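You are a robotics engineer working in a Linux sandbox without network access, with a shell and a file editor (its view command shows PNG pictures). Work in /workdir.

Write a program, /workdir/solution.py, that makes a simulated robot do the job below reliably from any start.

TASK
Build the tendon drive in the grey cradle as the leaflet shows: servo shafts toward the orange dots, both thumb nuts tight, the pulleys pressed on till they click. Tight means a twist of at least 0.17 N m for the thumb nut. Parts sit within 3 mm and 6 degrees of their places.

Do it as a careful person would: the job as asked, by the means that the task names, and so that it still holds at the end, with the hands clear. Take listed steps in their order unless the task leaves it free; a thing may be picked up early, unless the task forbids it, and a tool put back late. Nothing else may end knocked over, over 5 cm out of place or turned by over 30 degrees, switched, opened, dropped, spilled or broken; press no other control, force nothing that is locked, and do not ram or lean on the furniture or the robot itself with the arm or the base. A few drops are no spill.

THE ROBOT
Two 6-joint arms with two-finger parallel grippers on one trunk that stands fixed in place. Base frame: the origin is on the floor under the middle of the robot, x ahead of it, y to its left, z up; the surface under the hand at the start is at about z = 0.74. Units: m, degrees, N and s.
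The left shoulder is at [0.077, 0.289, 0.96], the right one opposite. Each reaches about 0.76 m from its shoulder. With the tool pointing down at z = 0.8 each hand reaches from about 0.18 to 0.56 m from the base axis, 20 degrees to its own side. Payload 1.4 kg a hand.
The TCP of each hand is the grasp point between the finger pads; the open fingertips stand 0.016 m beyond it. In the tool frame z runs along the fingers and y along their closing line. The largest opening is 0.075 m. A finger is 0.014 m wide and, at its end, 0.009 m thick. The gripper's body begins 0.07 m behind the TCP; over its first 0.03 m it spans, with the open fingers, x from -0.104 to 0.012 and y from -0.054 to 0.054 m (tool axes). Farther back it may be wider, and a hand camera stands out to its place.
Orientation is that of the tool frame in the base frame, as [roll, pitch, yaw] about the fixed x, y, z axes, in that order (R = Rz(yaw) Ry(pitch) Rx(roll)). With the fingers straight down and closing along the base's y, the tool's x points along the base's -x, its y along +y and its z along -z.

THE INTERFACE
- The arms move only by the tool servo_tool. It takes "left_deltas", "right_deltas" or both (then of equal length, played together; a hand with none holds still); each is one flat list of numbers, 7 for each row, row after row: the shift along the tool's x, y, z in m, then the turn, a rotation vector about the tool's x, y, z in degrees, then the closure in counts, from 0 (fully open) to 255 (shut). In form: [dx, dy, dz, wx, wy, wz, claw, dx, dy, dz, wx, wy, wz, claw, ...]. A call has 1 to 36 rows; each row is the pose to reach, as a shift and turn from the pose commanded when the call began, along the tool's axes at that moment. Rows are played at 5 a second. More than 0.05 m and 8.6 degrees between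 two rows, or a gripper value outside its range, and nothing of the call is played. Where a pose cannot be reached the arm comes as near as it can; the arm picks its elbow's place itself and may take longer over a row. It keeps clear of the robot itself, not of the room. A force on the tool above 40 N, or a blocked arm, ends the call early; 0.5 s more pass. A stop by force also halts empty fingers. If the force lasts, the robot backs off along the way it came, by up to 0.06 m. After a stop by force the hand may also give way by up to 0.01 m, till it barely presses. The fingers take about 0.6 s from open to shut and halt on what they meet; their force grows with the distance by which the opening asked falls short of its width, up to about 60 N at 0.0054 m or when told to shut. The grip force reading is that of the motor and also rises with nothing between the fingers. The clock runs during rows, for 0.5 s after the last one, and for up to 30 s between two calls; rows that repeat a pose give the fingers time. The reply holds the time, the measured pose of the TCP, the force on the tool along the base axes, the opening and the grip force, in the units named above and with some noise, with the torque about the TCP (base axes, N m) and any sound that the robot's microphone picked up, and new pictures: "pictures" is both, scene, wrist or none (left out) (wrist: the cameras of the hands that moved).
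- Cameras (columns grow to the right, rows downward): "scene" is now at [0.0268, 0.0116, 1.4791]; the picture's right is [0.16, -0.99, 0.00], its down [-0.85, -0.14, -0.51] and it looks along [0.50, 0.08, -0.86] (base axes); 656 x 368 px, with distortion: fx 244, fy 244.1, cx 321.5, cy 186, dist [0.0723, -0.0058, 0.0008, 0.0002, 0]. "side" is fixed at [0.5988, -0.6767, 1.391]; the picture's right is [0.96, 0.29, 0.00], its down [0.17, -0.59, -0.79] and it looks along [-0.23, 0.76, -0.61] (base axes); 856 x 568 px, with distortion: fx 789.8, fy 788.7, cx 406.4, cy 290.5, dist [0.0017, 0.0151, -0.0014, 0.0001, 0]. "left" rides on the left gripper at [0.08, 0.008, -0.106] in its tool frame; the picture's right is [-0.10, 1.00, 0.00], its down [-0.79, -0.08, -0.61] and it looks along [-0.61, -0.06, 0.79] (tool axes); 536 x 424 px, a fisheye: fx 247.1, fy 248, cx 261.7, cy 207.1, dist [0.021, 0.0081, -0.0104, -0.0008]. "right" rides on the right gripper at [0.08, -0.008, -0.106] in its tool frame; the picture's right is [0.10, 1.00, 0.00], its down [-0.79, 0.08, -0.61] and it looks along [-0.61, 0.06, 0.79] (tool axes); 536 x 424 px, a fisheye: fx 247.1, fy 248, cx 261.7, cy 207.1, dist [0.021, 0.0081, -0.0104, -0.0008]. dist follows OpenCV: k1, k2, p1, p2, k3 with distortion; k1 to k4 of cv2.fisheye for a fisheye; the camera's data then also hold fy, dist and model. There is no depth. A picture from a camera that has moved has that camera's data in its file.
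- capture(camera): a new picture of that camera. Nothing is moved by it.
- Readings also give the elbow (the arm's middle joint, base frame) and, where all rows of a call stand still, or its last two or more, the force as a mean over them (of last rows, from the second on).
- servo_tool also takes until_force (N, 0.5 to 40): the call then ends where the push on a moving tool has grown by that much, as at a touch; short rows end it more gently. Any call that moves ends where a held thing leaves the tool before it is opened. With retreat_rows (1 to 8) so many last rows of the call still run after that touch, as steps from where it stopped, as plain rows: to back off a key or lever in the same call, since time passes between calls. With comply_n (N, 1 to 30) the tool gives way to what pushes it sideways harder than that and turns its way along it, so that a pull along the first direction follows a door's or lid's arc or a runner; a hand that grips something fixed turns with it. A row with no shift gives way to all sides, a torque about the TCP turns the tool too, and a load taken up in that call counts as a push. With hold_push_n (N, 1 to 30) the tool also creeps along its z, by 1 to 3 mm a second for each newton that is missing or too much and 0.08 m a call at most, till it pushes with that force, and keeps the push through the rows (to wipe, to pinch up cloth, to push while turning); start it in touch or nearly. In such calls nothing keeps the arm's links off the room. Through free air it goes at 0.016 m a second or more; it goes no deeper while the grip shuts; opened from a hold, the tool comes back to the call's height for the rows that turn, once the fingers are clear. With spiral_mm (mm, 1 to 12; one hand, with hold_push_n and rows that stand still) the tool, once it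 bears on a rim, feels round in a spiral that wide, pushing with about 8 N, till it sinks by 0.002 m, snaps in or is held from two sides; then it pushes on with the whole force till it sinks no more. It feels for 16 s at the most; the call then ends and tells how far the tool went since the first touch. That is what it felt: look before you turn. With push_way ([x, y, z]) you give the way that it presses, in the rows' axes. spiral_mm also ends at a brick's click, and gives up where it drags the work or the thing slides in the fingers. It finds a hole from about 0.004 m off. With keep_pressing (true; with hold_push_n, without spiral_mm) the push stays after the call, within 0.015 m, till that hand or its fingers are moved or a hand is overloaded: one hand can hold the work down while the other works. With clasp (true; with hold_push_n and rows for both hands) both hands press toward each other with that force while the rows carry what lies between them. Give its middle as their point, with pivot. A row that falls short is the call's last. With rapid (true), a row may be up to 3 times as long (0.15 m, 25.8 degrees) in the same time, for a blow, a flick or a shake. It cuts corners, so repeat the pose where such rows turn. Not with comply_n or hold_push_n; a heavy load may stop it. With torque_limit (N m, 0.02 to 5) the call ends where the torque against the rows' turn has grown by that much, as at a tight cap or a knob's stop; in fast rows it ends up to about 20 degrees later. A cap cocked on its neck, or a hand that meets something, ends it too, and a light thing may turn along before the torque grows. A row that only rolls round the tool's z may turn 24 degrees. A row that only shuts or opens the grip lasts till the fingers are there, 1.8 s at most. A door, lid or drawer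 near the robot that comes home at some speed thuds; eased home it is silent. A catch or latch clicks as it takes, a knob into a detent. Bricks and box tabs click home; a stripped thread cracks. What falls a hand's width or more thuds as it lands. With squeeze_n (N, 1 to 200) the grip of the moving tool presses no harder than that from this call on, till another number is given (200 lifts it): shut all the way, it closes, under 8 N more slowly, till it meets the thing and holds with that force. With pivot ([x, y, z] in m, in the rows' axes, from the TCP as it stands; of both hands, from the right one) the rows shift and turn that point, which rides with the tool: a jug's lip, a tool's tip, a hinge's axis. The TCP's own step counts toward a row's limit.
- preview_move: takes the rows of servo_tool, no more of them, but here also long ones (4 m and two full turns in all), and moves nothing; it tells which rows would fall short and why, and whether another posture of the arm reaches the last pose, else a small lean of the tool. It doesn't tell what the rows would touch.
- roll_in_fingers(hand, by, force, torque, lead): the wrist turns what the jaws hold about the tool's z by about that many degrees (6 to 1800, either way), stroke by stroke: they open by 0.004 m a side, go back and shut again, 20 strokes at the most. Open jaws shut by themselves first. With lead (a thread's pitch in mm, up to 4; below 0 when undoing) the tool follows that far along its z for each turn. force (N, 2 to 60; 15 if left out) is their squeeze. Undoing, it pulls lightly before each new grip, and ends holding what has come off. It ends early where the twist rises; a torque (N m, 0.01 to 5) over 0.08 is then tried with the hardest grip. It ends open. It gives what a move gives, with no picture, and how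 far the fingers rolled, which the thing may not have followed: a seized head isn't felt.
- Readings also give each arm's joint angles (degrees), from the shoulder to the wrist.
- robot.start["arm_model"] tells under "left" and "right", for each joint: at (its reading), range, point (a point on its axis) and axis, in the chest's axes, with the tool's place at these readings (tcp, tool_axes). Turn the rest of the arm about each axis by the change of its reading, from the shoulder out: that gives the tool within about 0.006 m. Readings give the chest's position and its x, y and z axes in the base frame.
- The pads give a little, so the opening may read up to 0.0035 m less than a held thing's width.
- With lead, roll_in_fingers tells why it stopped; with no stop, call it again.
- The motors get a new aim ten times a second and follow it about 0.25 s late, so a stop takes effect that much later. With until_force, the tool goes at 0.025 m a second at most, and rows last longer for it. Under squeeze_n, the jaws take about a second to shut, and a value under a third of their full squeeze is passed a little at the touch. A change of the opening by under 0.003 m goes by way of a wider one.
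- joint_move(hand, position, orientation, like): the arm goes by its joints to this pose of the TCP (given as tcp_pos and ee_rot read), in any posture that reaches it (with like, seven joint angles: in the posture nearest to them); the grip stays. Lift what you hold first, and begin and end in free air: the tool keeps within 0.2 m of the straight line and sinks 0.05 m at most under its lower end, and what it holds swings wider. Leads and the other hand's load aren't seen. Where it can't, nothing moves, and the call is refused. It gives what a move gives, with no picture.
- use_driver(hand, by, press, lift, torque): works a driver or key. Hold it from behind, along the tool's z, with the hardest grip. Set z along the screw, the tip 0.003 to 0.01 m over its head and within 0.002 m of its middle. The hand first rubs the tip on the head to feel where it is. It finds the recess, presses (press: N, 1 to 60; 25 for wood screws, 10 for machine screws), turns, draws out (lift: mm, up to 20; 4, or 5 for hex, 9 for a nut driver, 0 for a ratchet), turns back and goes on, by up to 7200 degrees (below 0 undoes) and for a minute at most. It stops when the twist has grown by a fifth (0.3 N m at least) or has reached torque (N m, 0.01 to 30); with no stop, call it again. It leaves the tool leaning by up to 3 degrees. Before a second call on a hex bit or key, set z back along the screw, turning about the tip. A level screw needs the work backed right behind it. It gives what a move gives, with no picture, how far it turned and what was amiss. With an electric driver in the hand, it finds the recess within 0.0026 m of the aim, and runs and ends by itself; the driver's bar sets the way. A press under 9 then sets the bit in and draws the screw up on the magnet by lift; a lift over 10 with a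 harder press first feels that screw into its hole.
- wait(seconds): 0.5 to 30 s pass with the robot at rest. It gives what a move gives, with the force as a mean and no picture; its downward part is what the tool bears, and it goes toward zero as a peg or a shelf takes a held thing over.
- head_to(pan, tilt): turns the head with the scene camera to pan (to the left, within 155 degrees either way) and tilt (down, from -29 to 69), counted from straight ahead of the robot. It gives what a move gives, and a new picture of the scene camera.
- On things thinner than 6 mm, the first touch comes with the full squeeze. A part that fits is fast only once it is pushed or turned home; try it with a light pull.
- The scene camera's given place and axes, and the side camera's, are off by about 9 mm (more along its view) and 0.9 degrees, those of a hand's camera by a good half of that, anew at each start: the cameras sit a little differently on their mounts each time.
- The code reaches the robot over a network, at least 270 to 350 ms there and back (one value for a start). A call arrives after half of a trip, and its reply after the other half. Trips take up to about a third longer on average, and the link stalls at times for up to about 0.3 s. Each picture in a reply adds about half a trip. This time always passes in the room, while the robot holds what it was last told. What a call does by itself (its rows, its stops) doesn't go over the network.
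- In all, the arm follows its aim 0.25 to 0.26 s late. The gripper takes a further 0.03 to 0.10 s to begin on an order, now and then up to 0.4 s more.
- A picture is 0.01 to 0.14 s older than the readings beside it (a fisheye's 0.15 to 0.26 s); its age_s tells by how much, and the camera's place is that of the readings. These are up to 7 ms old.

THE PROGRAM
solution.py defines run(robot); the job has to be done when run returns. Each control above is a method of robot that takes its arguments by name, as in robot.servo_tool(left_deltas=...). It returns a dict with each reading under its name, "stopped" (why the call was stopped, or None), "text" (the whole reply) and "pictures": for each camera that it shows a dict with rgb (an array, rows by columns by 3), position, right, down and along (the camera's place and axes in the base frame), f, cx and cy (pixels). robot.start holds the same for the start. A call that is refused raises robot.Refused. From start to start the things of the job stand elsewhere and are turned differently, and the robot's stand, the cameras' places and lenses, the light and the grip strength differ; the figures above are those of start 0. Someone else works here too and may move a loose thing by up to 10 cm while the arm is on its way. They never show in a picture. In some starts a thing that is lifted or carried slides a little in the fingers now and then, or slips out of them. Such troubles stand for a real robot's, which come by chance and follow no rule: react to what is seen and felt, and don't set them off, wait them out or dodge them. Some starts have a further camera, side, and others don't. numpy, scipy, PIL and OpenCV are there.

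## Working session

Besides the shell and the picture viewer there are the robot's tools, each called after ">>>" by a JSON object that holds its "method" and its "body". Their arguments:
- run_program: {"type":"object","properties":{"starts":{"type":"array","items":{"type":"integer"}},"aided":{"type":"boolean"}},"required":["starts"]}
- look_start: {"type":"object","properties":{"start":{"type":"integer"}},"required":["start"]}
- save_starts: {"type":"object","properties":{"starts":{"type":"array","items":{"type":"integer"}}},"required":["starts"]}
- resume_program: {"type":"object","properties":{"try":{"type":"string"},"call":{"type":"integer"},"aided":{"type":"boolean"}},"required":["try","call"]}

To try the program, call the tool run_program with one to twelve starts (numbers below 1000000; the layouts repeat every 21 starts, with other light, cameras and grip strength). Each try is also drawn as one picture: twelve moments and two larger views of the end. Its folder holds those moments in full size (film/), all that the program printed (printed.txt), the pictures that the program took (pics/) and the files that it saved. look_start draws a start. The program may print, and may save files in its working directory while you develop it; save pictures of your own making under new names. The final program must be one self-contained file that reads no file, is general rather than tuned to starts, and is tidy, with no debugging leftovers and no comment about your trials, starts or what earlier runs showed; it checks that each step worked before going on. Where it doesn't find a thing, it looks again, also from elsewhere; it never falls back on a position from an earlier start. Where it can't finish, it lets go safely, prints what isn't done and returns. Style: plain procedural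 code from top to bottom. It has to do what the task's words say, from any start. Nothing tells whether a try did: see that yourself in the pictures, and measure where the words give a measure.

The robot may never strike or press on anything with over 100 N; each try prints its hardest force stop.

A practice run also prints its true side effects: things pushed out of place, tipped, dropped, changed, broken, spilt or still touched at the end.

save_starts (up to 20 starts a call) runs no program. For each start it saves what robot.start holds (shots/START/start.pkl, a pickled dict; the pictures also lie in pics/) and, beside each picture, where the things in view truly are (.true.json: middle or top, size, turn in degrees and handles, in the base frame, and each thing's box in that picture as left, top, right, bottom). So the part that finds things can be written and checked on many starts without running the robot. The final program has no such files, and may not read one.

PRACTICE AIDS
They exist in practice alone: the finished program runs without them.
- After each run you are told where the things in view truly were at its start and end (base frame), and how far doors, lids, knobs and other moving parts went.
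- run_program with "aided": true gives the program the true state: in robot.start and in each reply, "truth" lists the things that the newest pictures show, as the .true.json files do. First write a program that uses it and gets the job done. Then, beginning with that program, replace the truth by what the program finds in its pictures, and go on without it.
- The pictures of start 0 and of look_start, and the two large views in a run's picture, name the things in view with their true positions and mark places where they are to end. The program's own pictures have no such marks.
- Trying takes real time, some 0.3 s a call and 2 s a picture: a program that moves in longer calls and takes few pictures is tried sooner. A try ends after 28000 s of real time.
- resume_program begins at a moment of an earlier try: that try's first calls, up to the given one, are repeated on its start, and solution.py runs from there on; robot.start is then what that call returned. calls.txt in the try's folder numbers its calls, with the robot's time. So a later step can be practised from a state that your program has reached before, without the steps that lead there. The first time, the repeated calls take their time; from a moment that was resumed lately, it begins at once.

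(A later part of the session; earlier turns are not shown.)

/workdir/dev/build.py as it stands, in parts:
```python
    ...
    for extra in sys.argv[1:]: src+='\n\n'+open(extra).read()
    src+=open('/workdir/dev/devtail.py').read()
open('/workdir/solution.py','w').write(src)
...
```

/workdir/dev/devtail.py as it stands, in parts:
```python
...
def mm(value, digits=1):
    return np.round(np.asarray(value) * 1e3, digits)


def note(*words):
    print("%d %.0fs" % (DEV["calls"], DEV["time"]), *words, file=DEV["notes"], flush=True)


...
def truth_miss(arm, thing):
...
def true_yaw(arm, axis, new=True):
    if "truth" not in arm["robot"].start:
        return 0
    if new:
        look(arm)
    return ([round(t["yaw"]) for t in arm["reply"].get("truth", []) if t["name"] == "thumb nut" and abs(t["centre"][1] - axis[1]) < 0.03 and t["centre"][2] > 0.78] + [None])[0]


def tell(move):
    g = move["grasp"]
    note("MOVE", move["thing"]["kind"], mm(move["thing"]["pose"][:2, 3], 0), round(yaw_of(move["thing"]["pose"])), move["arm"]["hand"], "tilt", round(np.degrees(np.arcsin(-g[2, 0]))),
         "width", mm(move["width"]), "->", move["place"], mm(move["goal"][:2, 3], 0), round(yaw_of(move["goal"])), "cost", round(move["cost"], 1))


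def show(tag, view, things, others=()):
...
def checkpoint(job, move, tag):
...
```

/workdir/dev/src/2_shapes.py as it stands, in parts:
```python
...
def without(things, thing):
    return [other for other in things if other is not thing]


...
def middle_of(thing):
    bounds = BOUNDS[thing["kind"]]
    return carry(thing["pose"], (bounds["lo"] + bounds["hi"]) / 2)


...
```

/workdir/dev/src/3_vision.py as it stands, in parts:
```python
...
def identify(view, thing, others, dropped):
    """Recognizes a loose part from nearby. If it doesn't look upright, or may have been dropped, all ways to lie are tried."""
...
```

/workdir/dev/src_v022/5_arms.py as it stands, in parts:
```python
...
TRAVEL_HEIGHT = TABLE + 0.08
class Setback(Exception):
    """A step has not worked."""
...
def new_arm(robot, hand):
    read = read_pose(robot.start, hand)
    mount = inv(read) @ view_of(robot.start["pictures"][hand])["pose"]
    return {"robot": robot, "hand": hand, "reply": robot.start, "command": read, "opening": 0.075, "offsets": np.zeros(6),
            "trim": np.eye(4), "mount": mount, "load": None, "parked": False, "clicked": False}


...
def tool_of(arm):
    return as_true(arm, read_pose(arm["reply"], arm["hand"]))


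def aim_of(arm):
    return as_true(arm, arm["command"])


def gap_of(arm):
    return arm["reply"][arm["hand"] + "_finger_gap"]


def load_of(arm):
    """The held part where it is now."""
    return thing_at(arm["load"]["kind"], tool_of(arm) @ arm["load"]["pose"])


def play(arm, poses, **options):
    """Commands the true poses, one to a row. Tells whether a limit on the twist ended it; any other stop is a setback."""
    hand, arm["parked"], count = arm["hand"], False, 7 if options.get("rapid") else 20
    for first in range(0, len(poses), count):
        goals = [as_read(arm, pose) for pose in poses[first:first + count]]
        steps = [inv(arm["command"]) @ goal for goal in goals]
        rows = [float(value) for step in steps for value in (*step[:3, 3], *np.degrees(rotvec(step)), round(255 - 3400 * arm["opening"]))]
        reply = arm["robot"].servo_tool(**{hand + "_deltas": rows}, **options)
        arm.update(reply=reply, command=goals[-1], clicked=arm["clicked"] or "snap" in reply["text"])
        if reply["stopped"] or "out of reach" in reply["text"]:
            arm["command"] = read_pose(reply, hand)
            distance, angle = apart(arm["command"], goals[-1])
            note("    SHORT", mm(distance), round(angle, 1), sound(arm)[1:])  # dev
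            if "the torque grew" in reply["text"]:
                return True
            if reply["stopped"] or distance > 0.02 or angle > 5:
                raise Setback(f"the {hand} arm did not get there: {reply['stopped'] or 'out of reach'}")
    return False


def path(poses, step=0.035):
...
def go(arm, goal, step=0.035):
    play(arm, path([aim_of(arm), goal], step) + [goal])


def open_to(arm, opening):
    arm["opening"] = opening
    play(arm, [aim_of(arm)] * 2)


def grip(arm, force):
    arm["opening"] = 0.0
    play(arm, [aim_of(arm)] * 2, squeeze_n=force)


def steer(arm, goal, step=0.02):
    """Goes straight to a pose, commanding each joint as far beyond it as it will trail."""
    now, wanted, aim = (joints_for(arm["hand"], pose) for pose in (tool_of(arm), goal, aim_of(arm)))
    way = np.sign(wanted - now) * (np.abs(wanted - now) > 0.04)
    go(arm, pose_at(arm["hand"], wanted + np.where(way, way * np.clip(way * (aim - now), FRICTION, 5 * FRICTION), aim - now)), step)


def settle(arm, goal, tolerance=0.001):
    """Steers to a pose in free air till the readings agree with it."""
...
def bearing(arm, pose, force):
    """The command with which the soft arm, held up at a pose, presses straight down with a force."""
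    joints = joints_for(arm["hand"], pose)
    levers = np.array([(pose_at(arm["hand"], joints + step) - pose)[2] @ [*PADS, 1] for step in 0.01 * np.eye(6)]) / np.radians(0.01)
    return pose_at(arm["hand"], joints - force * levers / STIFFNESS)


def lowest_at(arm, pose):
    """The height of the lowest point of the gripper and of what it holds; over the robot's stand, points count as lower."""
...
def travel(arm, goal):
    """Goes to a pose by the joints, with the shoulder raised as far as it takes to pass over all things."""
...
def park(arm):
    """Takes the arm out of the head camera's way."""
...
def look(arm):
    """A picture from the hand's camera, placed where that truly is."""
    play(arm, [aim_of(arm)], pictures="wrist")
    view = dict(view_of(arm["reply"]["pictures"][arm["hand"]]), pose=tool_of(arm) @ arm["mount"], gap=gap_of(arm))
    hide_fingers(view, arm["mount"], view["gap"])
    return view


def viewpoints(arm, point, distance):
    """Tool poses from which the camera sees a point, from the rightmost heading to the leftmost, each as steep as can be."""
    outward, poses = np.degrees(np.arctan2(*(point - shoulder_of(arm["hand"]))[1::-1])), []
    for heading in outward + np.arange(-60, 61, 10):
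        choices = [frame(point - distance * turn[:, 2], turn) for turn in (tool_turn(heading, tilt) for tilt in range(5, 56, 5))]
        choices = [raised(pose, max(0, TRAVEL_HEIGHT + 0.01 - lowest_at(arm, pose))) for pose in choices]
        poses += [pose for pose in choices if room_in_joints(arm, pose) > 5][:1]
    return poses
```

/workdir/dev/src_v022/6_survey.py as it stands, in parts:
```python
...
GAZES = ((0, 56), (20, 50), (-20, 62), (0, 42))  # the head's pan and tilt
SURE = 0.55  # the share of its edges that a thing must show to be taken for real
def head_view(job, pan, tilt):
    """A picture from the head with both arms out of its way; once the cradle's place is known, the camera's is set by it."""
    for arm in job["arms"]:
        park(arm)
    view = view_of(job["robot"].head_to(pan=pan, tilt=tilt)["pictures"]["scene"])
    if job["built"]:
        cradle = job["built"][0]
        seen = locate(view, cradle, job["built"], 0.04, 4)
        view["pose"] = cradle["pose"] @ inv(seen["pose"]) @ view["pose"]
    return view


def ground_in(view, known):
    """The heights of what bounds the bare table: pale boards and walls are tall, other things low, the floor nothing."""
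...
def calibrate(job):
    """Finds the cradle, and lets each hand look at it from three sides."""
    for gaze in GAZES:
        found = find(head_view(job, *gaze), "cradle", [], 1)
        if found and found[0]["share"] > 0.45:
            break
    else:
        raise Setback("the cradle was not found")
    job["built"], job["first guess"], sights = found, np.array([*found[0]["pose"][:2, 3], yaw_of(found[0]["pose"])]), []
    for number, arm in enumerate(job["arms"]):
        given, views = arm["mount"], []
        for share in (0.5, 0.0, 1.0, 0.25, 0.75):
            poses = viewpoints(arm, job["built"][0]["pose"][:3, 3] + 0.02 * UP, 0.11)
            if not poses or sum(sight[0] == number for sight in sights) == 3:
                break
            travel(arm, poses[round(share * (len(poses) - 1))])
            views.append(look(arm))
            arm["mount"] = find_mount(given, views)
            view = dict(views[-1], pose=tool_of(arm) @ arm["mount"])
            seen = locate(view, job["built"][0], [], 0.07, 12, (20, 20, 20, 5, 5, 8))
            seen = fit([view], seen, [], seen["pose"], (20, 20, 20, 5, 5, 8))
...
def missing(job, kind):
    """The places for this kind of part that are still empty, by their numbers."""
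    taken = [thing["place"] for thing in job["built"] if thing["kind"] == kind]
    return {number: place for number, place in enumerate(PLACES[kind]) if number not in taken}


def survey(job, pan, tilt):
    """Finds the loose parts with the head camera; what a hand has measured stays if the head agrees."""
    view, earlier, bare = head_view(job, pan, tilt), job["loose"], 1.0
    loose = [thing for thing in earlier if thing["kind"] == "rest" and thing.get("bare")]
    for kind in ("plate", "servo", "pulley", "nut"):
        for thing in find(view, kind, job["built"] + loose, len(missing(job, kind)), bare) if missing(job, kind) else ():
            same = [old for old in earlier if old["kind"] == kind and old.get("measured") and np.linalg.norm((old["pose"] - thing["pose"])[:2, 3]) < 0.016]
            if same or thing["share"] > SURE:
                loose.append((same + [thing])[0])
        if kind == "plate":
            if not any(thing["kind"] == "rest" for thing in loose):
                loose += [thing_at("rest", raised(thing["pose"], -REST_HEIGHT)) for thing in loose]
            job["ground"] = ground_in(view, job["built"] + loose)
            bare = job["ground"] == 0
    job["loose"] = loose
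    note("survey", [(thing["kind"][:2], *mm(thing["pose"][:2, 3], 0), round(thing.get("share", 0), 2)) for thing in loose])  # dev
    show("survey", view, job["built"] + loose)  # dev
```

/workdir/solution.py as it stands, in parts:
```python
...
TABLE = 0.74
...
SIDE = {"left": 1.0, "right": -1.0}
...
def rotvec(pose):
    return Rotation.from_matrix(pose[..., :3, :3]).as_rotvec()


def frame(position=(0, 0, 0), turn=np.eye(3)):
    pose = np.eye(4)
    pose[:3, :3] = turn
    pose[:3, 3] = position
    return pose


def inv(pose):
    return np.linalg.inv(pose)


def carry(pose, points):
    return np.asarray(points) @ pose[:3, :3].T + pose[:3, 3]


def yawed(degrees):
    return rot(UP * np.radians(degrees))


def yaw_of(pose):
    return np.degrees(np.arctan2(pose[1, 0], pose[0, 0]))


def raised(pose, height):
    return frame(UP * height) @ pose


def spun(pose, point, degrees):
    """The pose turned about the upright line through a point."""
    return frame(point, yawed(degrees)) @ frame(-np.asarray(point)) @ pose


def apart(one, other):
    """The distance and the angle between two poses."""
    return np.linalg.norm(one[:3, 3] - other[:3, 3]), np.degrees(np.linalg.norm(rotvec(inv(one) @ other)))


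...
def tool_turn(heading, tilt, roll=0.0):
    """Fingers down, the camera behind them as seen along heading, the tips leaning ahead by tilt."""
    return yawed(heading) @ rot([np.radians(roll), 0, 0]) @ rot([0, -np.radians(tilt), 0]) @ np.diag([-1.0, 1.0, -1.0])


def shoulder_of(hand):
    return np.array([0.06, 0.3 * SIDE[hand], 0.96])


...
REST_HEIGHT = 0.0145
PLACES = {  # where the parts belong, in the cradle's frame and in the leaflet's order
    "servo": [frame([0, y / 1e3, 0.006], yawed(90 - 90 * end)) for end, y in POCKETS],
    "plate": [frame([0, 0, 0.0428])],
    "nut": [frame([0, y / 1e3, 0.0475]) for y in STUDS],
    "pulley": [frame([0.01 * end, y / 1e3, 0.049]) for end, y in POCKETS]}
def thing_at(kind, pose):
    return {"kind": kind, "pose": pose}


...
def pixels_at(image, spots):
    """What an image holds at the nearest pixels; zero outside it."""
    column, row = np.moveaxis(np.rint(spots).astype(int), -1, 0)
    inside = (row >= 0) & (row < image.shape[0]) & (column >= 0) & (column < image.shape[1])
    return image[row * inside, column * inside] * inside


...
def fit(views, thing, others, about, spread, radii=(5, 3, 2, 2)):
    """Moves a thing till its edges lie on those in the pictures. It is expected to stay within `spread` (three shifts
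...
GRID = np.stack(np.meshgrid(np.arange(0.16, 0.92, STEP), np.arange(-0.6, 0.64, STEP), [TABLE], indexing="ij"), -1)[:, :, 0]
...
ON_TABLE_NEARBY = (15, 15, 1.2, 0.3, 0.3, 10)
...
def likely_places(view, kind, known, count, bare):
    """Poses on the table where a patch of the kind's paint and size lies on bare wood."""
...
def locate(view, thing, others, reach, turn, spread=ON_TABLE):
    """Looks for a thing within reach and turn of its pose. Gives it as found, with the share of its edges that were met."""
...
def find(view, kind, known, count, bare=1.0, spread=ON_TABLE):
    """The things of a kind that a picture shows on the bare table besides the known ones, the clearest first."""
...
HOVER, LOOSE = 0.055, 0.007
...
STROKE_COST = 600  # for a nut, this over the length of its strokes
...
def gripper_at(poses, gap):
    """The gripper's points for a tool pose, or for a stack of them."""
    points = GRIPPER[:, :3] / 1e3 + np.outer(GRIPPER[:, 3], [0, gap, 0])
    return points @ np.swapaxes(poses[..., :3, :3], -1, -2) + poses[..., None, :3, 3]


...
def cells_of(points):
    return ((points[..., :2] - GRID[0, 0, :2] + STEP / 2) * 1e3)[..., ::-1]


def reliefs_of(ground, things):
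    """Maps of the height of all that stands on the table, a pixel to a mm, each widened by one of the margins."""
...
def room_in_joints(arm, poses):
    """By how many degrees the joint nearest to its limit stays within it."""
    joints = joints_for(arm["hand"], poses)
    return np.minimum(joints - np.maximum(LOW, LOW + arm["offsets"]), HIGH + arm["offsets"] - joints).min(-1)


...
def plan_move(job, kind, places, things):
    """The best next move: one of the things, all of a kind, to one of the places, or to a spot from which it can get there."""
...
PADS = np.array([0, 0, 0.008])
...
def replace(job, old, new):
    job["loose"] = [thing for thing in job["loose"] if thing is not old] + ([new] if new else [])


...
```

```bash
cd /workdir; python3 - <<'E'
def sub(f,a,b,n=1):
    s=open(f).read();assert s.count(a)>=1,(f,a);open(f,'w').write(s.replace(a,b) if n==0 else s.replace(a,b,n))
f='dev/src/5_arms.py'
sub(f,'''                raise Setback(f"the {hand} arm did not get there: {reply['stopped'] or 'out of reach'}")
''','''                raise Setback(f"the {hand} arm did not get there: {reply['stopped'] or 'out of reach'}")
        if arm["load"] and gap_of(arm) < 0.01:
            raise Setback(f"the {arm['load']['kind']} has slipped out of the fingers")
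''')
sub(f,'''    play(arm, [aim_of(arm)] * 2, squeeze_n=force)''','''    play(arm, [tool_of(arm)] * 2, squeeze_n=force)''')
s=open(f).read();s=s[:s.index('def viewpoints')]
s+='''def make_way(job, arm=None):
    """Parks all arms but the given one."""
    for other in without(job["arms"], arm):
        park(other)


def viewpoints(job, arm, point, distance):
    """Tool poses from which the camera sees a point, from the rightmost heading to the leftmost, each as steep as can be."""
    outward, poses = np.degrees(np.arctan2(*(point - shoulder_of(arm["hand"]))[1::-1])), []
    relief = reliefs_of(job["ground"], [])[-1]
    for heading in outward + np.arange(-60, 61, 10):
        choices = [frame(point - distance * turn[:, 2], turn) for turn in (tool_turn(heading, tilt) for tilt in range(5, 56, 5))]
        choices = np.array([raised(pose, max(0, TRAVEL_HEIGHT + 0.01 - lowest_at(arm, pose))) for pose in choices])
        points = gripper_at(choices, 0.075)
        free = (points[..., 2] - TABLE > pixels_at(relief, cells_of(points))).all(-1)
        poses += list(choices[free & (room_in_joints(arm, choices) > 5)][:1])
    return poses


def look_at(job, point, arm, like):
    """A picture of a point from nearby; if it can be, by the given arm and with the tool turned like a given pose."""
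    for distance, arm in itertools.product((0.1, 0.17, 0.26), [arm] + without(job["arms"], arm)):
        poses = viewpoints(job, arm, point, distance)
        if poses:
            make_way(job, arm)
            arm["opening"] = 0.06
            travel(arm, min(poses, key=lambda pose: apart(pose, like)[1]))
            return look(arm)
    return None
'''
open(f,'w').write(s)

f='dev/src/6_survey.py'
sub(f,'''    for arm in job["arms"]:
        park(arm)
    view = view_of''','''    make_way(job)
    view = view_of''')
sub(f,'viewpoints(arm, job["built"][0]','viewpoints(job, arm, job["built"][0]')
s=open(f).read();s=s[:s.index('def survey')]
s+='''def loose_of(job, kind):
    return [thing for thing in job["loose"] if thing["kind"] == kind]


def bare_table(job, kind):
    """Where a part may lie: on the table around the cradle, but not where a hand has looked for it in vain."""
    bare = (job["ground"] == 0) & (np.linalg.norm(GRID - job["built"][0]["pose"][:3, 3], axis=-1) < 0.48)
    for point in job["in vain"][kind]:
        bare &= np.linalg.norm((GRID - point)[..., :2], axis=-1) > 0.015
    return bare


def survey(job, view):
    """Finds the loose parts in a picture from the head; what a hand has measured stays if the head agrees."""
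    earlier, job["ground"] = job["loose"], 0 * job["ground"]
    loose = [thing for thing in loose_of(job, "rest") if thing.get("bare")]
    for kind in ("plate", "servo", "pulley", "nut"):
        for thing in find(view, kind, job["built"] + loose, len(missing(job, kind)), bare_table(job, kind)) if missing(job, kind) else ():
            same = [old for old in earlier if old["kind"] == kind and old.get("measured") and np.linalg.norm((middle_of(old) - middle_of(thing))[:2]) < 0.016]
            if same or thing["share"] > SURE:
                loose.append((same + [thing])[0])
        if kind == "plate":
            if not any(thing["kind"] == "rest" for thing in loose):
                loose += [thing_at("rest", raised(thing["pose"], -REST_HEIGHT)) for thing in loose]
            job["ground"] = ground_in(view, job["built"] + loose)
    job["loose"] = loose
    note("survey", [(thing["kind"][:2], *mm(middle_of(thing)[:2], 0), round(thing.get("share", 0), 2)) for thing in loose])  # dev
    show("survey", view, job["built"] + loose)  # dev


def sweep(job, kind, point):
    """Looks for a part around a point with a hand's camera."""
    arm = min(job["arms"], key=lambda arm: np.linalg.norm(shoulder_of(arm["hand"]) - point))
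    view = look_at(job, point, arm, frame(turn=tool_turn(0, 0)))
    others, near = job["built"] + job["loose"], np.linalg.norm(GRID - point, axis=-1) < 0.15
    for pose in likely_places(view, kind, others, 2, bare_table(job, kind) & near) if view else ():
        found = identify(view, thing_at(kind, pose), others, kind in job["drops"])
        note("  sweep", mm(point[:2], 0), round(found["share"], 2), mm(middle_of(found)[:2], 0), found["fall"])  # dev
        show("sweep", view, [found], others)  # dev
        if found["share"] > SURE:
            job["loose"].append(dict(found, measured=True))
            return


def seek(job, kind):
    """The loose parts of a kind. While some are not accounted for, the head looks from other angles, and then
    the hands look where one was dropped, where the head saw something like one, and all round the cradle."""
    for gaze in GAZES:
        view = head_view(job, *gaze)
        survey(job, view)
        if len(loose_of(job, kind)) == len(missing(job, kind)):
            return loose_of(job, kind)
    points = [job["drops"][kind]] if kind in job["drops"] else []
    points += [pose[:3, 3] for pose in likely_places(view, kind, job["built"] + job["loose"], 2, bare_table(job, kind))]
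    points += [carry(job["built"][0]["pose"], [x, y, 0]) for x in (0.08, -0.08, 0.22) for y in (0, 0.2, -0.2)]
    for point in points:
        if len(loose_of(job, kind)) < len(missing(job, kind)):
            sweep(job, kind, point)
    if not loose_of(job, kind):
        job["in vain"][kind] = []
        raise Setback(f"no {kind} was found")
    return loose_of(job, kind)
'''
open(f,'w').write(s)
E
cat > dev/src/7_handling.py <<'E'


# ---------------------------------------------------------------- taking and putting parts

CARRYING_GRIP = 32
IN_FINGERS = (0.7, 0.3, 2.0, 0.5, 1.5, 0.5)
AFTER_TOUCH = (2.0, 0.5, 0.2, 0.5, 1.5, 0.5)


def inspect(job, move):
    """Measures the part of a move and its neighbours with a hand's camera. Gives the part."""
    thing, kind = move["thing"], move["thing"]["kind"]
    job["loose"] = without(job["loose"], thing)
    view = look_at(job, middle_of(thing), move["arm"], thing["pose"] @ move["approach"])
    found = identify(view, thing, job["built"] + job["loose"], kind in job["drops"]) if view else dict(thing, share=0.0)
    note("  inspect", round(found["share"], 2), mm(middle_of(found) - middle_of(thing)), round(apart(found["pose"], thing["pose"])[1]), found["fall"])  # dev
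    view and show("inspect", view, [found], job["built"])  # dev
    if found["share"] < SURE:
        job["in vain"][kind].append(middle_of(thing))
        raise Setback(f"the {kind} is not where it was")
    for other in job["loose"]:
        if other["kind"] == "rest" and kind == "plate" and not other.get("bare"):
            other["pose"] = raised(found["pose"], -REST_HEIGHT)
        elif other["kind"] != "rest" and apart(other["pose"], found["pose"])[0] < 0.13:
            seen = locate(view, other, job["built"] + job["loose"] + [found], 0.012, 10, ON_TABLE_NEARBY)
            other.update(dict(seen, pose=raised(seen["pose"], (other["pose"] - seen["pose"])[2, 3])) if seen["share"] > 0.7 else {})
    job["loose"].append(dict(found, measured=True))
    return job["loose"][-1]


def measure_load(job, arm, view):
    """Fits the held part in a picture. Till it has touched the work, it may have slid in the fingers."""
    tool, load = tool_of(arm), arm["load"]
    about = frame(carry(tool, PADS), yawed(yaw_of(tool[:, 1:]) - 90))
    spread, slides = (AFTER_TOUCH, [0]) if load["touched"] else (IN_FINGERS, [0, 0.004, 0.008, -0.004])
    fits = [fit([view], thing_at(load["kind"], raised(tool @ load["taken"], -slide)), job["built"] + job["loose"], about, spread, (4, 3, 2, 2))
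            for slide in slides]
    seen = fits[np.argmax([each["share"] - 10 * abs(slide) for each, slide in zip(fits, slides)])]
    change = inv(about) @ seen["pose"] @ inv(tool @ load["taken"]) @ about  # dev
    note("    load", [round(each["share"], 2) for each in fits], mm(change[:3, 3]), np.round(np.degrees(rotvec(change)), 1), "gap", mm(gap_of(arm)), truth_miss(arm, seen))  # dev
    show("load", view, [seen], job["built"])  # dev
    if seen["share"] > 0.3:
        load["pose"] = inv(tool) @ seen["pose"]


def clearance_at(arm, pose):
    """How high over the table the gripper is at a pose."""
    return gripper_at(pose, gap_of(arm))[:, 2].min() - TABLE


def touch_table(arm, pose):
    """Sets the open fingertips lightly on the table under a pose, and trims the arm's readings by that. Gives the change."""
    on_table = raised(pose, -clearance_at(arm, pose))
    steer(arm, on_table, 0.005)
    go(arm, bearing(arm, on_table, 3.5), 0.004)
    change = -clearance_at(arm, tool_of(arm))
    note("    table", mm(-change), arm["reply"][arm["hand"] + "_wrist_force"])  # dev
    arm["trim"] = raised(arm["trim"], change)
    go(arm, raised(tool_of(arm), 0.005))
    return change


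def take(arm, move, pose):
    """Grips the part that lies at a pose and lifts it."""
    target = pose @ move["approach"]
    settle(arm, target, 0.0012)
    grip(arm, CARRYING_GRIP)
    note("  gripped", mm(gap_of(arm)), mm(move["width"]), arm["reply"][arm["hand"] + "_grip_force"], mm((tool_of(arm) - target)[:3, 3]))  # dev
    if abs(gap_of(arm) - move["width"] + 0.001) > 0.004:
        raise Setback(f"the fingers missed the {move['thing']['kind']}")
    taken = frame((inv(tool_of(arm)) @ target)[:3, 3] * [1, 0, 1]) @ inv(move["grasp"])
    arm["load"] = dict(thing_at(move["thing"]["kind"], taken), taken=taken, touched=False, move=move)
    go(arm, raised(aim_of(arm), HOVER), 0.015)


def fetch(job, move):
    """Comes down on the part of a move, sighting it from above and from between the fingers, and takes it up."""
    arm, thing, approach = move["arm"], move["thing"], move["approach"]
    job["loose"] = without(job["loose"], thing)
    others, height_spread = job["built"] + job["loose"], 2.0
    make_way(job, arm)
    arm["opening"] = move["gap"]
    travel(arm, raised(thing["pose"] @ approach, HOVER))
    above = look(arm)
    thing = locate(above, thing, others, 0.008, 0)
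    note("  sight", round(thing["share"], 2), mm((thing["pose"] - move["thing"]["pose"])[:3, 3]), truth_miss(arm, thing))  # dev
    show("above", above, [thing], others)  # dev
    if thing["share"] < 0.4:
        raise Setback(f"the {thing['kind']} is not where it was")
    settle(arm, raised(thing["pose"] @ approach, 0.02), 0.002)
    if clearance_at(arm, thing["pose"] @ approach) < 0.005:
        above["pose"], height_spread = raised(above["pose"], touch_table(arm, thing["pose"] @ approach)), 0.3
        thing = locate(above, thing, others, 0.008, 0)
    else:
        steer(arm, raised(thing["pose"] @ approach, 0.003), 0.008)
    close, about, spread = look(arm), frame(middle_of(thing)), (3, 3, height_spread, 0.01, 0.01, 3)
    alone = fit([close], thing, others, about, spread, (8, 5, 3, 2, 2))  # dev
    if fit([close], thing, others, about, spread, (8, 5, 3, 2, 2))["share"] < 0.12:
        show("close", close, [alone], others)  # dev
        raise Setback(f"the {thing['kind']} is not where it was")
    before = thing  # dev
    thing = fit([above, close], thing, others, about, spread, (8, 5, 3, 2, 2))
    note("  sight", round(alone["share"], 2), round(thing["share"], 2), mm((alone["pose"] - before["pose"])[:3, 3]), mm((thing["pose"] - before["pose"])[:3, 3]), truth_miss(arm, thing))  # dev
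    show("close", close, [thing], others)  # dev
    for rest in loose_of(job, "rest") if thing["kind"] == "plate" else ():
        rest["bare"] = True
    take(arm, move, thing["pose"])


def holding_at(arm, pose):
    """The tool's pose that has the held part at a pose."""
    return pose @ inv(arm["load"]["pose"])


def let_go(arm, opening):
    """Takes the strain off the arm, opens the fingers and lifts them clear."""
    if arm["load"]:
        go(arm, tool_of(arm))
    arm["load"] = None
    open_to(arm, opening)
    go(arm, raised(tool_of(arm), 0.04), 0.015)


def set_down(job, arm, goal):
    """Lowers the held part over a pose till it or the fingers touch, and lets it go."""
    kind, opening = arm["load"]["kind"], arm["load"]["move"]["gap"]
    travel(arm, raised(holding_at(arm, goal), HOVER))
    measure_load(job, arm, look(arm))
    low = raised(holding_at(arm, goal), max(0, -clearance_at(arm, holding_at(arm, goal))))
    steer(arm, raised(low, 0.008))
    steer(arm, low, 0.005)
    go(arm, bearing(arm, low, 3.5), 0.004)
    note("  set down", mm((load_of(arm)["pose"] - goal)[:3, 3]))  # dev
    let_go(arm, opening)
    if goal[2, 2] > 0.9:
        job["loose"].append(dict(thing_at(kind, frame(goal[:3, 3], yawed(yaw_of(goal)))), measured=True))
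    else:
        job["drops"][kind] = goal[:3, 3]
    show("down", look(arm), job["loose"][-1:], [])  # dev


# ---------------------------------------------------------------- fitting parts in the cradle

ENTRY = {"servo": 0.018, "plate": 0.0165, "nut": 0.0117, "pulley": 0.006}  # how high over its place a part first meets the work
HOME = {"servo": 0.009, "plate": 0.0045, "nut": 0.009}  # under what height it is home; a pulley must click
PRESS = {"servo": 4, "plate": 5, "nut": 3, "pulley": 16}
PROBES = ((0, 0), (0, 0), (0, 0), (2, 0), (-2, 0), (0, 1.5), (0, -1.5), (4, 0), (-4, 0), (0, 0), (2, 0), (-2, 0))  # mm along and across the view
TIGHT = 0.33  # the twist to which the nuts are turned, over that of a free one, in N m


def look_at_work(job, arm):
    """A picture of the cradle, by which the arm's readings are trimmed."""
    view, cradle = look(arm), job["built"][0]
    others = job["built"] + job["loose"] + ([load_of(arm)] if arm["load"] else [])
    about = frame([*tool_of(arm)[:2, 3], TABLE + 0.03])
    seen = fit([view], cradle, others, about, (2, 2, 2, 0.5, 0.5, 0.5), (8, 5, 3, 2, 2))
    change = inv(about) @ cradle["pose"] @ inv(seen["pose"]) @ about  # dev
    note("    work", round(seen["share"], 2), mm(change[:3, 3]), np.round(np.degrees(rotvec(change)), 1))  # dev
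    if seen["share"] > 0.4:
        arm["trim"] = cradle["pose"] @ inv(seen["pose"]) @ arm["trim"]
    return dict(view, pose=tool_of(arm) @ arm["mount"])


def miss_of(arm, goal):
    """How far the held part lies from a goal."""
    return (load_of(arm)["pose"] - goal)[:3, 3]


def report(arm, goal, tag):  # dev
    note("   ", tag, mm((load_of(arm)["pose"] - goal)[:3, 3]), np.round(np.degrees(rotvec(inv(goal) @ load_of(arm)["pose"])), 1), "F", arm["reply"][arm["hand"] + "_wrist_force"], "click" * arm["clicked"])  # dev


def insert(job, arm, goal):
    """Lowers the held part into its place and presses it home. Where it lands on the work instead, that
    tells how low it sits in the fingers, and the camera tells how to aim better."""
    kind, load, lead = arm["load"]["kind"], arm["load"], np.zeros(3)
    entry, arm["trim"] = ENTRY[kind], np.eye(4)
    travel(arm, raised(holding_at(arm, goal), entry + 0.025))
    measure_load(job, arm, look_at_work(job, arm))
    steer(arm, holding_at(arm, raised(goal, entry + 0.008)))
    measure_load(job, arm, look_at_work(job, arm))
    for probe in PROBES:
        aim = frame(lead + yawed(yaw_of(tool_of(arm)[:, 1:]) - 90) @ [*probe, 0] / 1e3) @ goal
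        settle(arm, holding_at(arm, raised(aim, entry + 0.004)))
        report(arm, goal, "lined")  # dev
        arm["clicked"] = False
        steer(arm, holding_at(arm, raised(aim, entry - 0.003)), 0.003)
        go(arm, bearing(arm, holding_at(arm, raised(aim, entry)), 3), 0.004)
        report(arm, goal, "landed")  # dev
        if miss_of(arm, goal)[2] < entry - 0.003 or kind == "pulley":
            go(arm, bearing(arm, holding_at(arm, raised(aim, 0)), PRESS[kind]), 0.005)
            report(arm, goal, "pressed")  # dev
            if arm["clicked"] if kind == "pulley" else miss_of(arm, goal)[2] < HOME[kind] and np.linalg.norm(miss_of(arm, aim)[:2]) < 0.005:
                return
            go(arm, bearing(arm, holding_at(arm, raised(aim, entry)), 2), 0.008)
        load["taken"] = load["pose"] = inv(tool_of(arm)) @ raised(load_of(arm)["pose"], entry - miss_of(arm, goal)[2])
        load["touched"] = True
        measure_load(job, arm, look_at_work(job, arm))
        report(arm, goal, "stuck")  # dev
        lead = np.clip(-0.5 * miss_of(arm, aim), -0.0012, 0.0012) * [1, 1, 0]
        go(arm, raised(tool_of(arm), 0.009), 0.008)
    raise Setback(f"the {kind} does not go in")


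def turn_gently(arm, begin, axis, degrees, limit):
    """Turns the held nut clockwise in small steps till the twist stays over a limit. Gives the readings."""
    twists = []
    for angle in range(5, degrees + 1, 5):
        play(arm, [spun(begin, axis, -angle)] * 3)
        twists.append(arm["reply"][arm["hand"] + "_torque"][2])
        if len(twists) > 1 and np.mean(twists[-2:]) > limit:
            break
    note("    twists", twists, true_yaw(arm, axis) if limit < 9 else "")  # dev
    return twists


def screw_down(arm, move):
    """Runs the nut down its stud stroke by stroke with a light grip, and tightens it with a hard one."""
    axis, stroke = move["goal"][:3, 3], min(round(STROKE_COST / move["ease"]), 210)
    begin = raised(move["goal"] @ move["grasp"], 0.003)
    angles = np.linspace(0, -stroke, int(stroke / 22) + 2)
    free = np.median(turn_gently(arm, bearing(arm, holding_at(arm, raised(move["goal"], 0.0057)), 2), axis, 35, np.inf))
    turned, seated, twists, arm["load"] = 35, False, [], None
    for _ in range(4000 // stroke + 8):
        open_to(arm, move["width"] + 0.01)
        play(arm, [spun(begin, axis, angle) for angle in angles[angles > -turned][::-1]], rapid=True)
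        steer(arm, begin)
        grip(arm, 200 if seated else 25)
        if abs(gap_of(arm) - move["width"] + 0.001) > 0.004:
            raise Setback("the nut is no longer on its stud")
        if seated:
            more = turn_gently(arm, aim_of(arm), axis, min(stroke, 80), free + TIGHT)
            twists, turned = twists + more, 5 * len(more)
            if np.mean(twists[-2:]) > free + TIGHT or len(twists) > 40 and np.mean(twists[-6:]) > free + 0.7 * TIGHT:
                return
            seated = np.mean(twists[-6:]) > free + 0.08
        else:
            seated, twists = play(arm, [spun(begin, axis, angle) for angle in angles[1:]], rapid=True, torque_limit=0.15), []
            turned = (yaw_of(begin[:, 1:]) - yaw_of(tool_of(arm)[:, 1:]) + 20) % 360 - 19
            note("    stroke", stroke, round(turned), seated, arm["reply"][arm["hand"] + "_torque"][2], mm(gap_of(arm)), mm((tool_of(arm) - spun(begin, axis, -turned))[:3, 3]))  # dev
    raise Setback("the nut does not come tight")


def seen_in_cradle(job, arm, thing):
    """Where the hand's camera sees a part that should be in its place, and whether it is there."""
    view = look_at_work(job, arm)
    seen = fit([view], thing, job["built"] + job["loose"], thing["pose"], (3, 3, 3, 2, 2, 3), (6, 4, 3, 2))
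    note("  check", round(seen["share"], 2), mm((seen["pose"] - thing["pose"])[:3, 3]), np.round(np.degrees(rotvec(inv(thing["pose"]) @ seen["pose"])), 1), truth_miss(arm, thing))  # dev
    show("check", view, [seen], job["built"])  # dev
    return seen["pose"][:3, 3], seen["share"] > 0.35 and apart(seen["pose"], thing["pose"])[0] < 0.003


def install(job, move):
    """Fits the held part and looks whether it sits; if not, it is taken up and fitted again."""
    arm, kind, goal = move["arm"], move["thing"]["kind"], move["goal"]
    placed = dict(thing_at(kind, goal), place=move["place"])
    for attempt in range(3):
        insert(job, arm, goal)
        if kind == "nut":
            screw_down(arm, move)
        let_go(arm, move["width"] + LOOSE)
        position, sits = seen_in_cradle(job, arm, placed)
        if sits:
            job["built"].append(placed)
            return
        if kind == "nut" or attempt == 2:
            raise Setback(f"the {kind} does not sit in its place")
        go(arm, raised(frame(position, goal[:3, :3]) @ move["grasp"], 0.01), 0.015)
        take(arm, dict(move, approach=move["grasp"]), frame(position, goal[:3, :3]))
E
cat > dev/src/8_run.py <<'E'


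# ---------------------------------------------------------------- the job

def move_next(job, kind):
    """Takes one part of a kind to its place, or a step toward it."""
    things = seek(job, kind)
    move = plan_move(job, [thing for thing in things if any(thing["fall"])][:1] or things)
    for _ in range(2):
        tell(move)  # dev
        arm = move["arm"]
        move = plan_move(job, [inspect(job, move)])
        if move["arm"] is arm:
            break
    tell(move)  # dev
    if np.isinf(move["cost"]):
        raise Setback(f"the {kind} is out of the hands' reach")
    fetch(job, move)
    checkpoint(job, move, "held")  # dev
    if move["place"] is None:
        set_down(job, move["arm"], move["goal"])
    else:
        install(job, move)


def recover(job, arm):
    """Frees a hand after a setback. A part that it still holds goes back to where it came from."""
    load = arm["load"]
    if load and gap_of(arm) > 0.01:
        move = load["move"]
        go(arm, raised(tool_of(arm), 0.03), 0.015)
        set_down(job, arm, move["thing"]["pose"] @ move["approach"] @ inv(move["grasp"]))
    else:
        if load:
            job["drops"][load["kind"]], job["in vain"][load["kind"]] = np.array([*tool_of(arm)[:2, 3], TABLE]), []
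        arm["load"] = None
        let_go(arm, max(0.035, gap_of(arm) + 0.01) if gap_of(arm) < 0.06 else 0.075)
        show("setback", look(arm), [], [])  # dev


def attempt(job, step, *arguments):
    """Does a step; after a setback, frees the hands. Tells whether the step worked."""
    try:
        step(job, *arguments)
        return True
    except (Setback, job["robot"].Refused) as setback:
        print(setback)
        note("SETBACK", setback)  # dev
    for _, arm in itertools.product(range(3), job["arms"]):
        try:
            if not arm["parked"]:
                recover(job, arm)
                park(arm)
        except (Setback, job["robot"].Refused) as setback:
            print(setback)
            note("SETBACK", setback)  # dev
    return False


def run(robot):
    job = {"robot": robot, "arms": [new_arm(robot, hand) for hand in SIDE], "built": [], "loose": [],
           "ground": np.zeros(GRID.shape[:2], np.float32), "drops": {}, "in vain": {kind: [] for kind in PLACES}}
    if attempt(job, calibrate) or attempt(job, calibrate):
        build(job)
    undone = [f"{len(missing(job, kind))} x {kind}" for kind in PLACES if missing(job, kind)]
    print("Not done: " + ", ".join(undone) if undone else "The tendon drive is built.")


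def build(job):
    for kind in PLACES:
        for _ in range(2 * len(PLACES[kind]) + 6):
            if missing(job, kind):
                checkpoint(job, None, kind)  # dev
                attempt(job, move_next, kind)
        if missing(job, kind):
            break
    attempt(job, make_way)
    checkpoint(job, None, "end")  # dev
E
python3 - <<'E'
def sub(f,a,b,n=1):
    s=open(f).read();assert s.count(a)>=1,(f,a);open(f,'w').write(s.replace(a,b) if n==0 else s.replace(a,b,n))
f='/workdir/dev/devtail.py'
sub(f,'''    g = move["grasp"]
    note("MOVE", move["thing"]["kind"], mm(move["thing"]["pose"][:2, 3], 0), round(yaw_of(move["thing"]["pose"])), move["arm"]["hand"], "tilt", round(np.degrees(np.arcsin(-g[2, 0]))),
''','''    g = move["thing"]["pose"] @ move["approach"]
    more = "/%.0f/r%.0f/s%.0f" % (carry(move["grasp"], PADS)[1] * 1e3, np.degrees(np.arcsin(g[2, 1])), apart(move["grasp"], move["approach"])[1]) if move["thing"]["kind"] == "plate" else "e" * bool(move["width"] > 0.05)
    note("MOVE", move["thing"]["kind"] + (str(move["thing"]["fall"]).replace(" ", "") if any(move["thing"]["fall"]) else ""), mm(move["thing"]["pose"][:2, 3], 0), round(yaw_of(move["thing"]["pose"])), move["arm"]["hand"], "tilt", "%.0f%s" % (np.degrees(np.arcsin(-g[2, 0])), more),
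''')
sub('/workdir/dev/src/6_survey.py','    for gaze in GAZES:\n        found = find(','    job["built"] = []\n    for gaze in GAZES:\n        found = find(')
E
python3 dev/build.py; python3 -m pyflakes solution.py 2>/dev/null | head; (python3 tmp/t21.py servo nut pulley 0 1 2 3 4 5 6 7 8 9 10 > tmp/o1.txt &  python3 tmp/t21.py servo nut pulley 11 12 13 14 15 16 17 18 19 20 > tmp/o2.txt; wait); cat tmp/o1.txt tmp/o2.txt
```

```text
0 | se L5(1) L-0(6) L20(7) | pl | nu R-0(3) R25(8) | pu R-0(3) R20(5) R*40(12) L10(3) 17s
1 | se L5(1) L20(8) R*-0(13) L10(7) | pl | nu R10(4) L30(7) | pu R20(4) R25(5) R30(7) 5s
2 | se R5(1) L-0(6) L*15(14) R-0(6) | pl | nu R15(6) L*35(12) L-0(3) | pu R-0(2) L-0(2) R15(4) 16s
3 | se L15(2) R5(8) L*-0(13) L5(7) | pl | nu R*40(12) L5(3) R*52(16) R5(3) | pu R-0(2) L15(4) R*45(13) L10(3) 34s
4 | se L5(1) L-0(8) R*-0(13) L10(7) | pl | nu L-0(3) R*40(13) R10(4) | pu R20(4) R25(5) R*52(12) L-0(2) 20s
5 | se L5(1) L*5(13) L-0(6) L*-0(13) R-0(6) | pl | nu R-0(3) L5(5) | pu L-0(2) R-0(2) R20(4) 5s
6 | se L-0(1) L-0(6) L*-0(12) L-0(6) | pl | nu L-0(3) R25(7) | pu L-0(2) L-0(2) L25(5) 4s
7 | se R5(1) L30(8) L*-0(12) R-0(6) | pl | nu R20(6) R*45(12) L-0(3) | pu R-0(2) R-0(2) R20(4) 13s
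8 | se L25(3) L20(7) L30(8) | pl | nu L15(6) L*54(18) R15(6) | pu L20(4) R20(4) R30(6) 9s
9 | se L5(2) L10(3) L*40(14) L5(6) | pl | nu R10(4) L30(8) | pu L10(3) R20(4) L*52(13) L-0(2) 16s
10 | se L-0(1) L-0(6) L-0(6) | pl | nu L-0(3) L-0(4) | pu L-0(2) L10(4) L20(4) 3s
11 | se L-0(1) L35(10) L*55(19) L-0(6) | pl | nu L-0(3) L15(6) | pu L-0(2) L-0(2) L20(4) 4s
12 | se R15(2) R5(7) L*40(15) L5(7) | pl | nu R5(4) L20(6) | pu R-0(2) L-0(2) R10(3) 5s
13 | se L-0(1) L-0(6) R*50(14) L-0(6) | pl | nu R-0(3) L-0(3) | pu R-0(2) L-0(2) L10(3) 6s
14 | se R15(2) L*-0(13) L5(7) L*5(13) R10(7) | pl | nu L5(4) R25(6) | pu R-0(2) R-0(3) R20(4) 6s
15 | se L-0(1) L-0(6) L-0(6) | pl | nu L-0(3) L15(5) | pu R-0(2) L-0(2) R-0(2) 4s
16 | se L15(2) L10(7) L*35e(17) L20(7) | pl | nu R5(4) R*52(14) L5(3) | pu R-0(2) L-0(2) R10(3) 13s
17 | se L-0(1) L*-0(12) L-0(6) L*40(14) L-0(6) | pl | nu R5(4) L20(6) | pu L-0(2) R-0(3) R30(5) 8s
18 | se L-0(1) L-0(6) L-0(6) | pl | nu L-0(3) R-0(3) | pu R-0(2) R25(5) FAIL 15s
19 | se L-0(1) L-0(7) L*-0(12) L-0(6) | pl | nu L-0(3) L-0(3) | pu L-0(2) R-0(2) L10(3) 5s
20 | se L-0(1) L*-0(12) L-0(6) L*15e(14) L-0(6) | pl | nu R5(4) R*25(11) L-0(3) | pu L-0(2) L-0(2) L-0(2) 16s
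```

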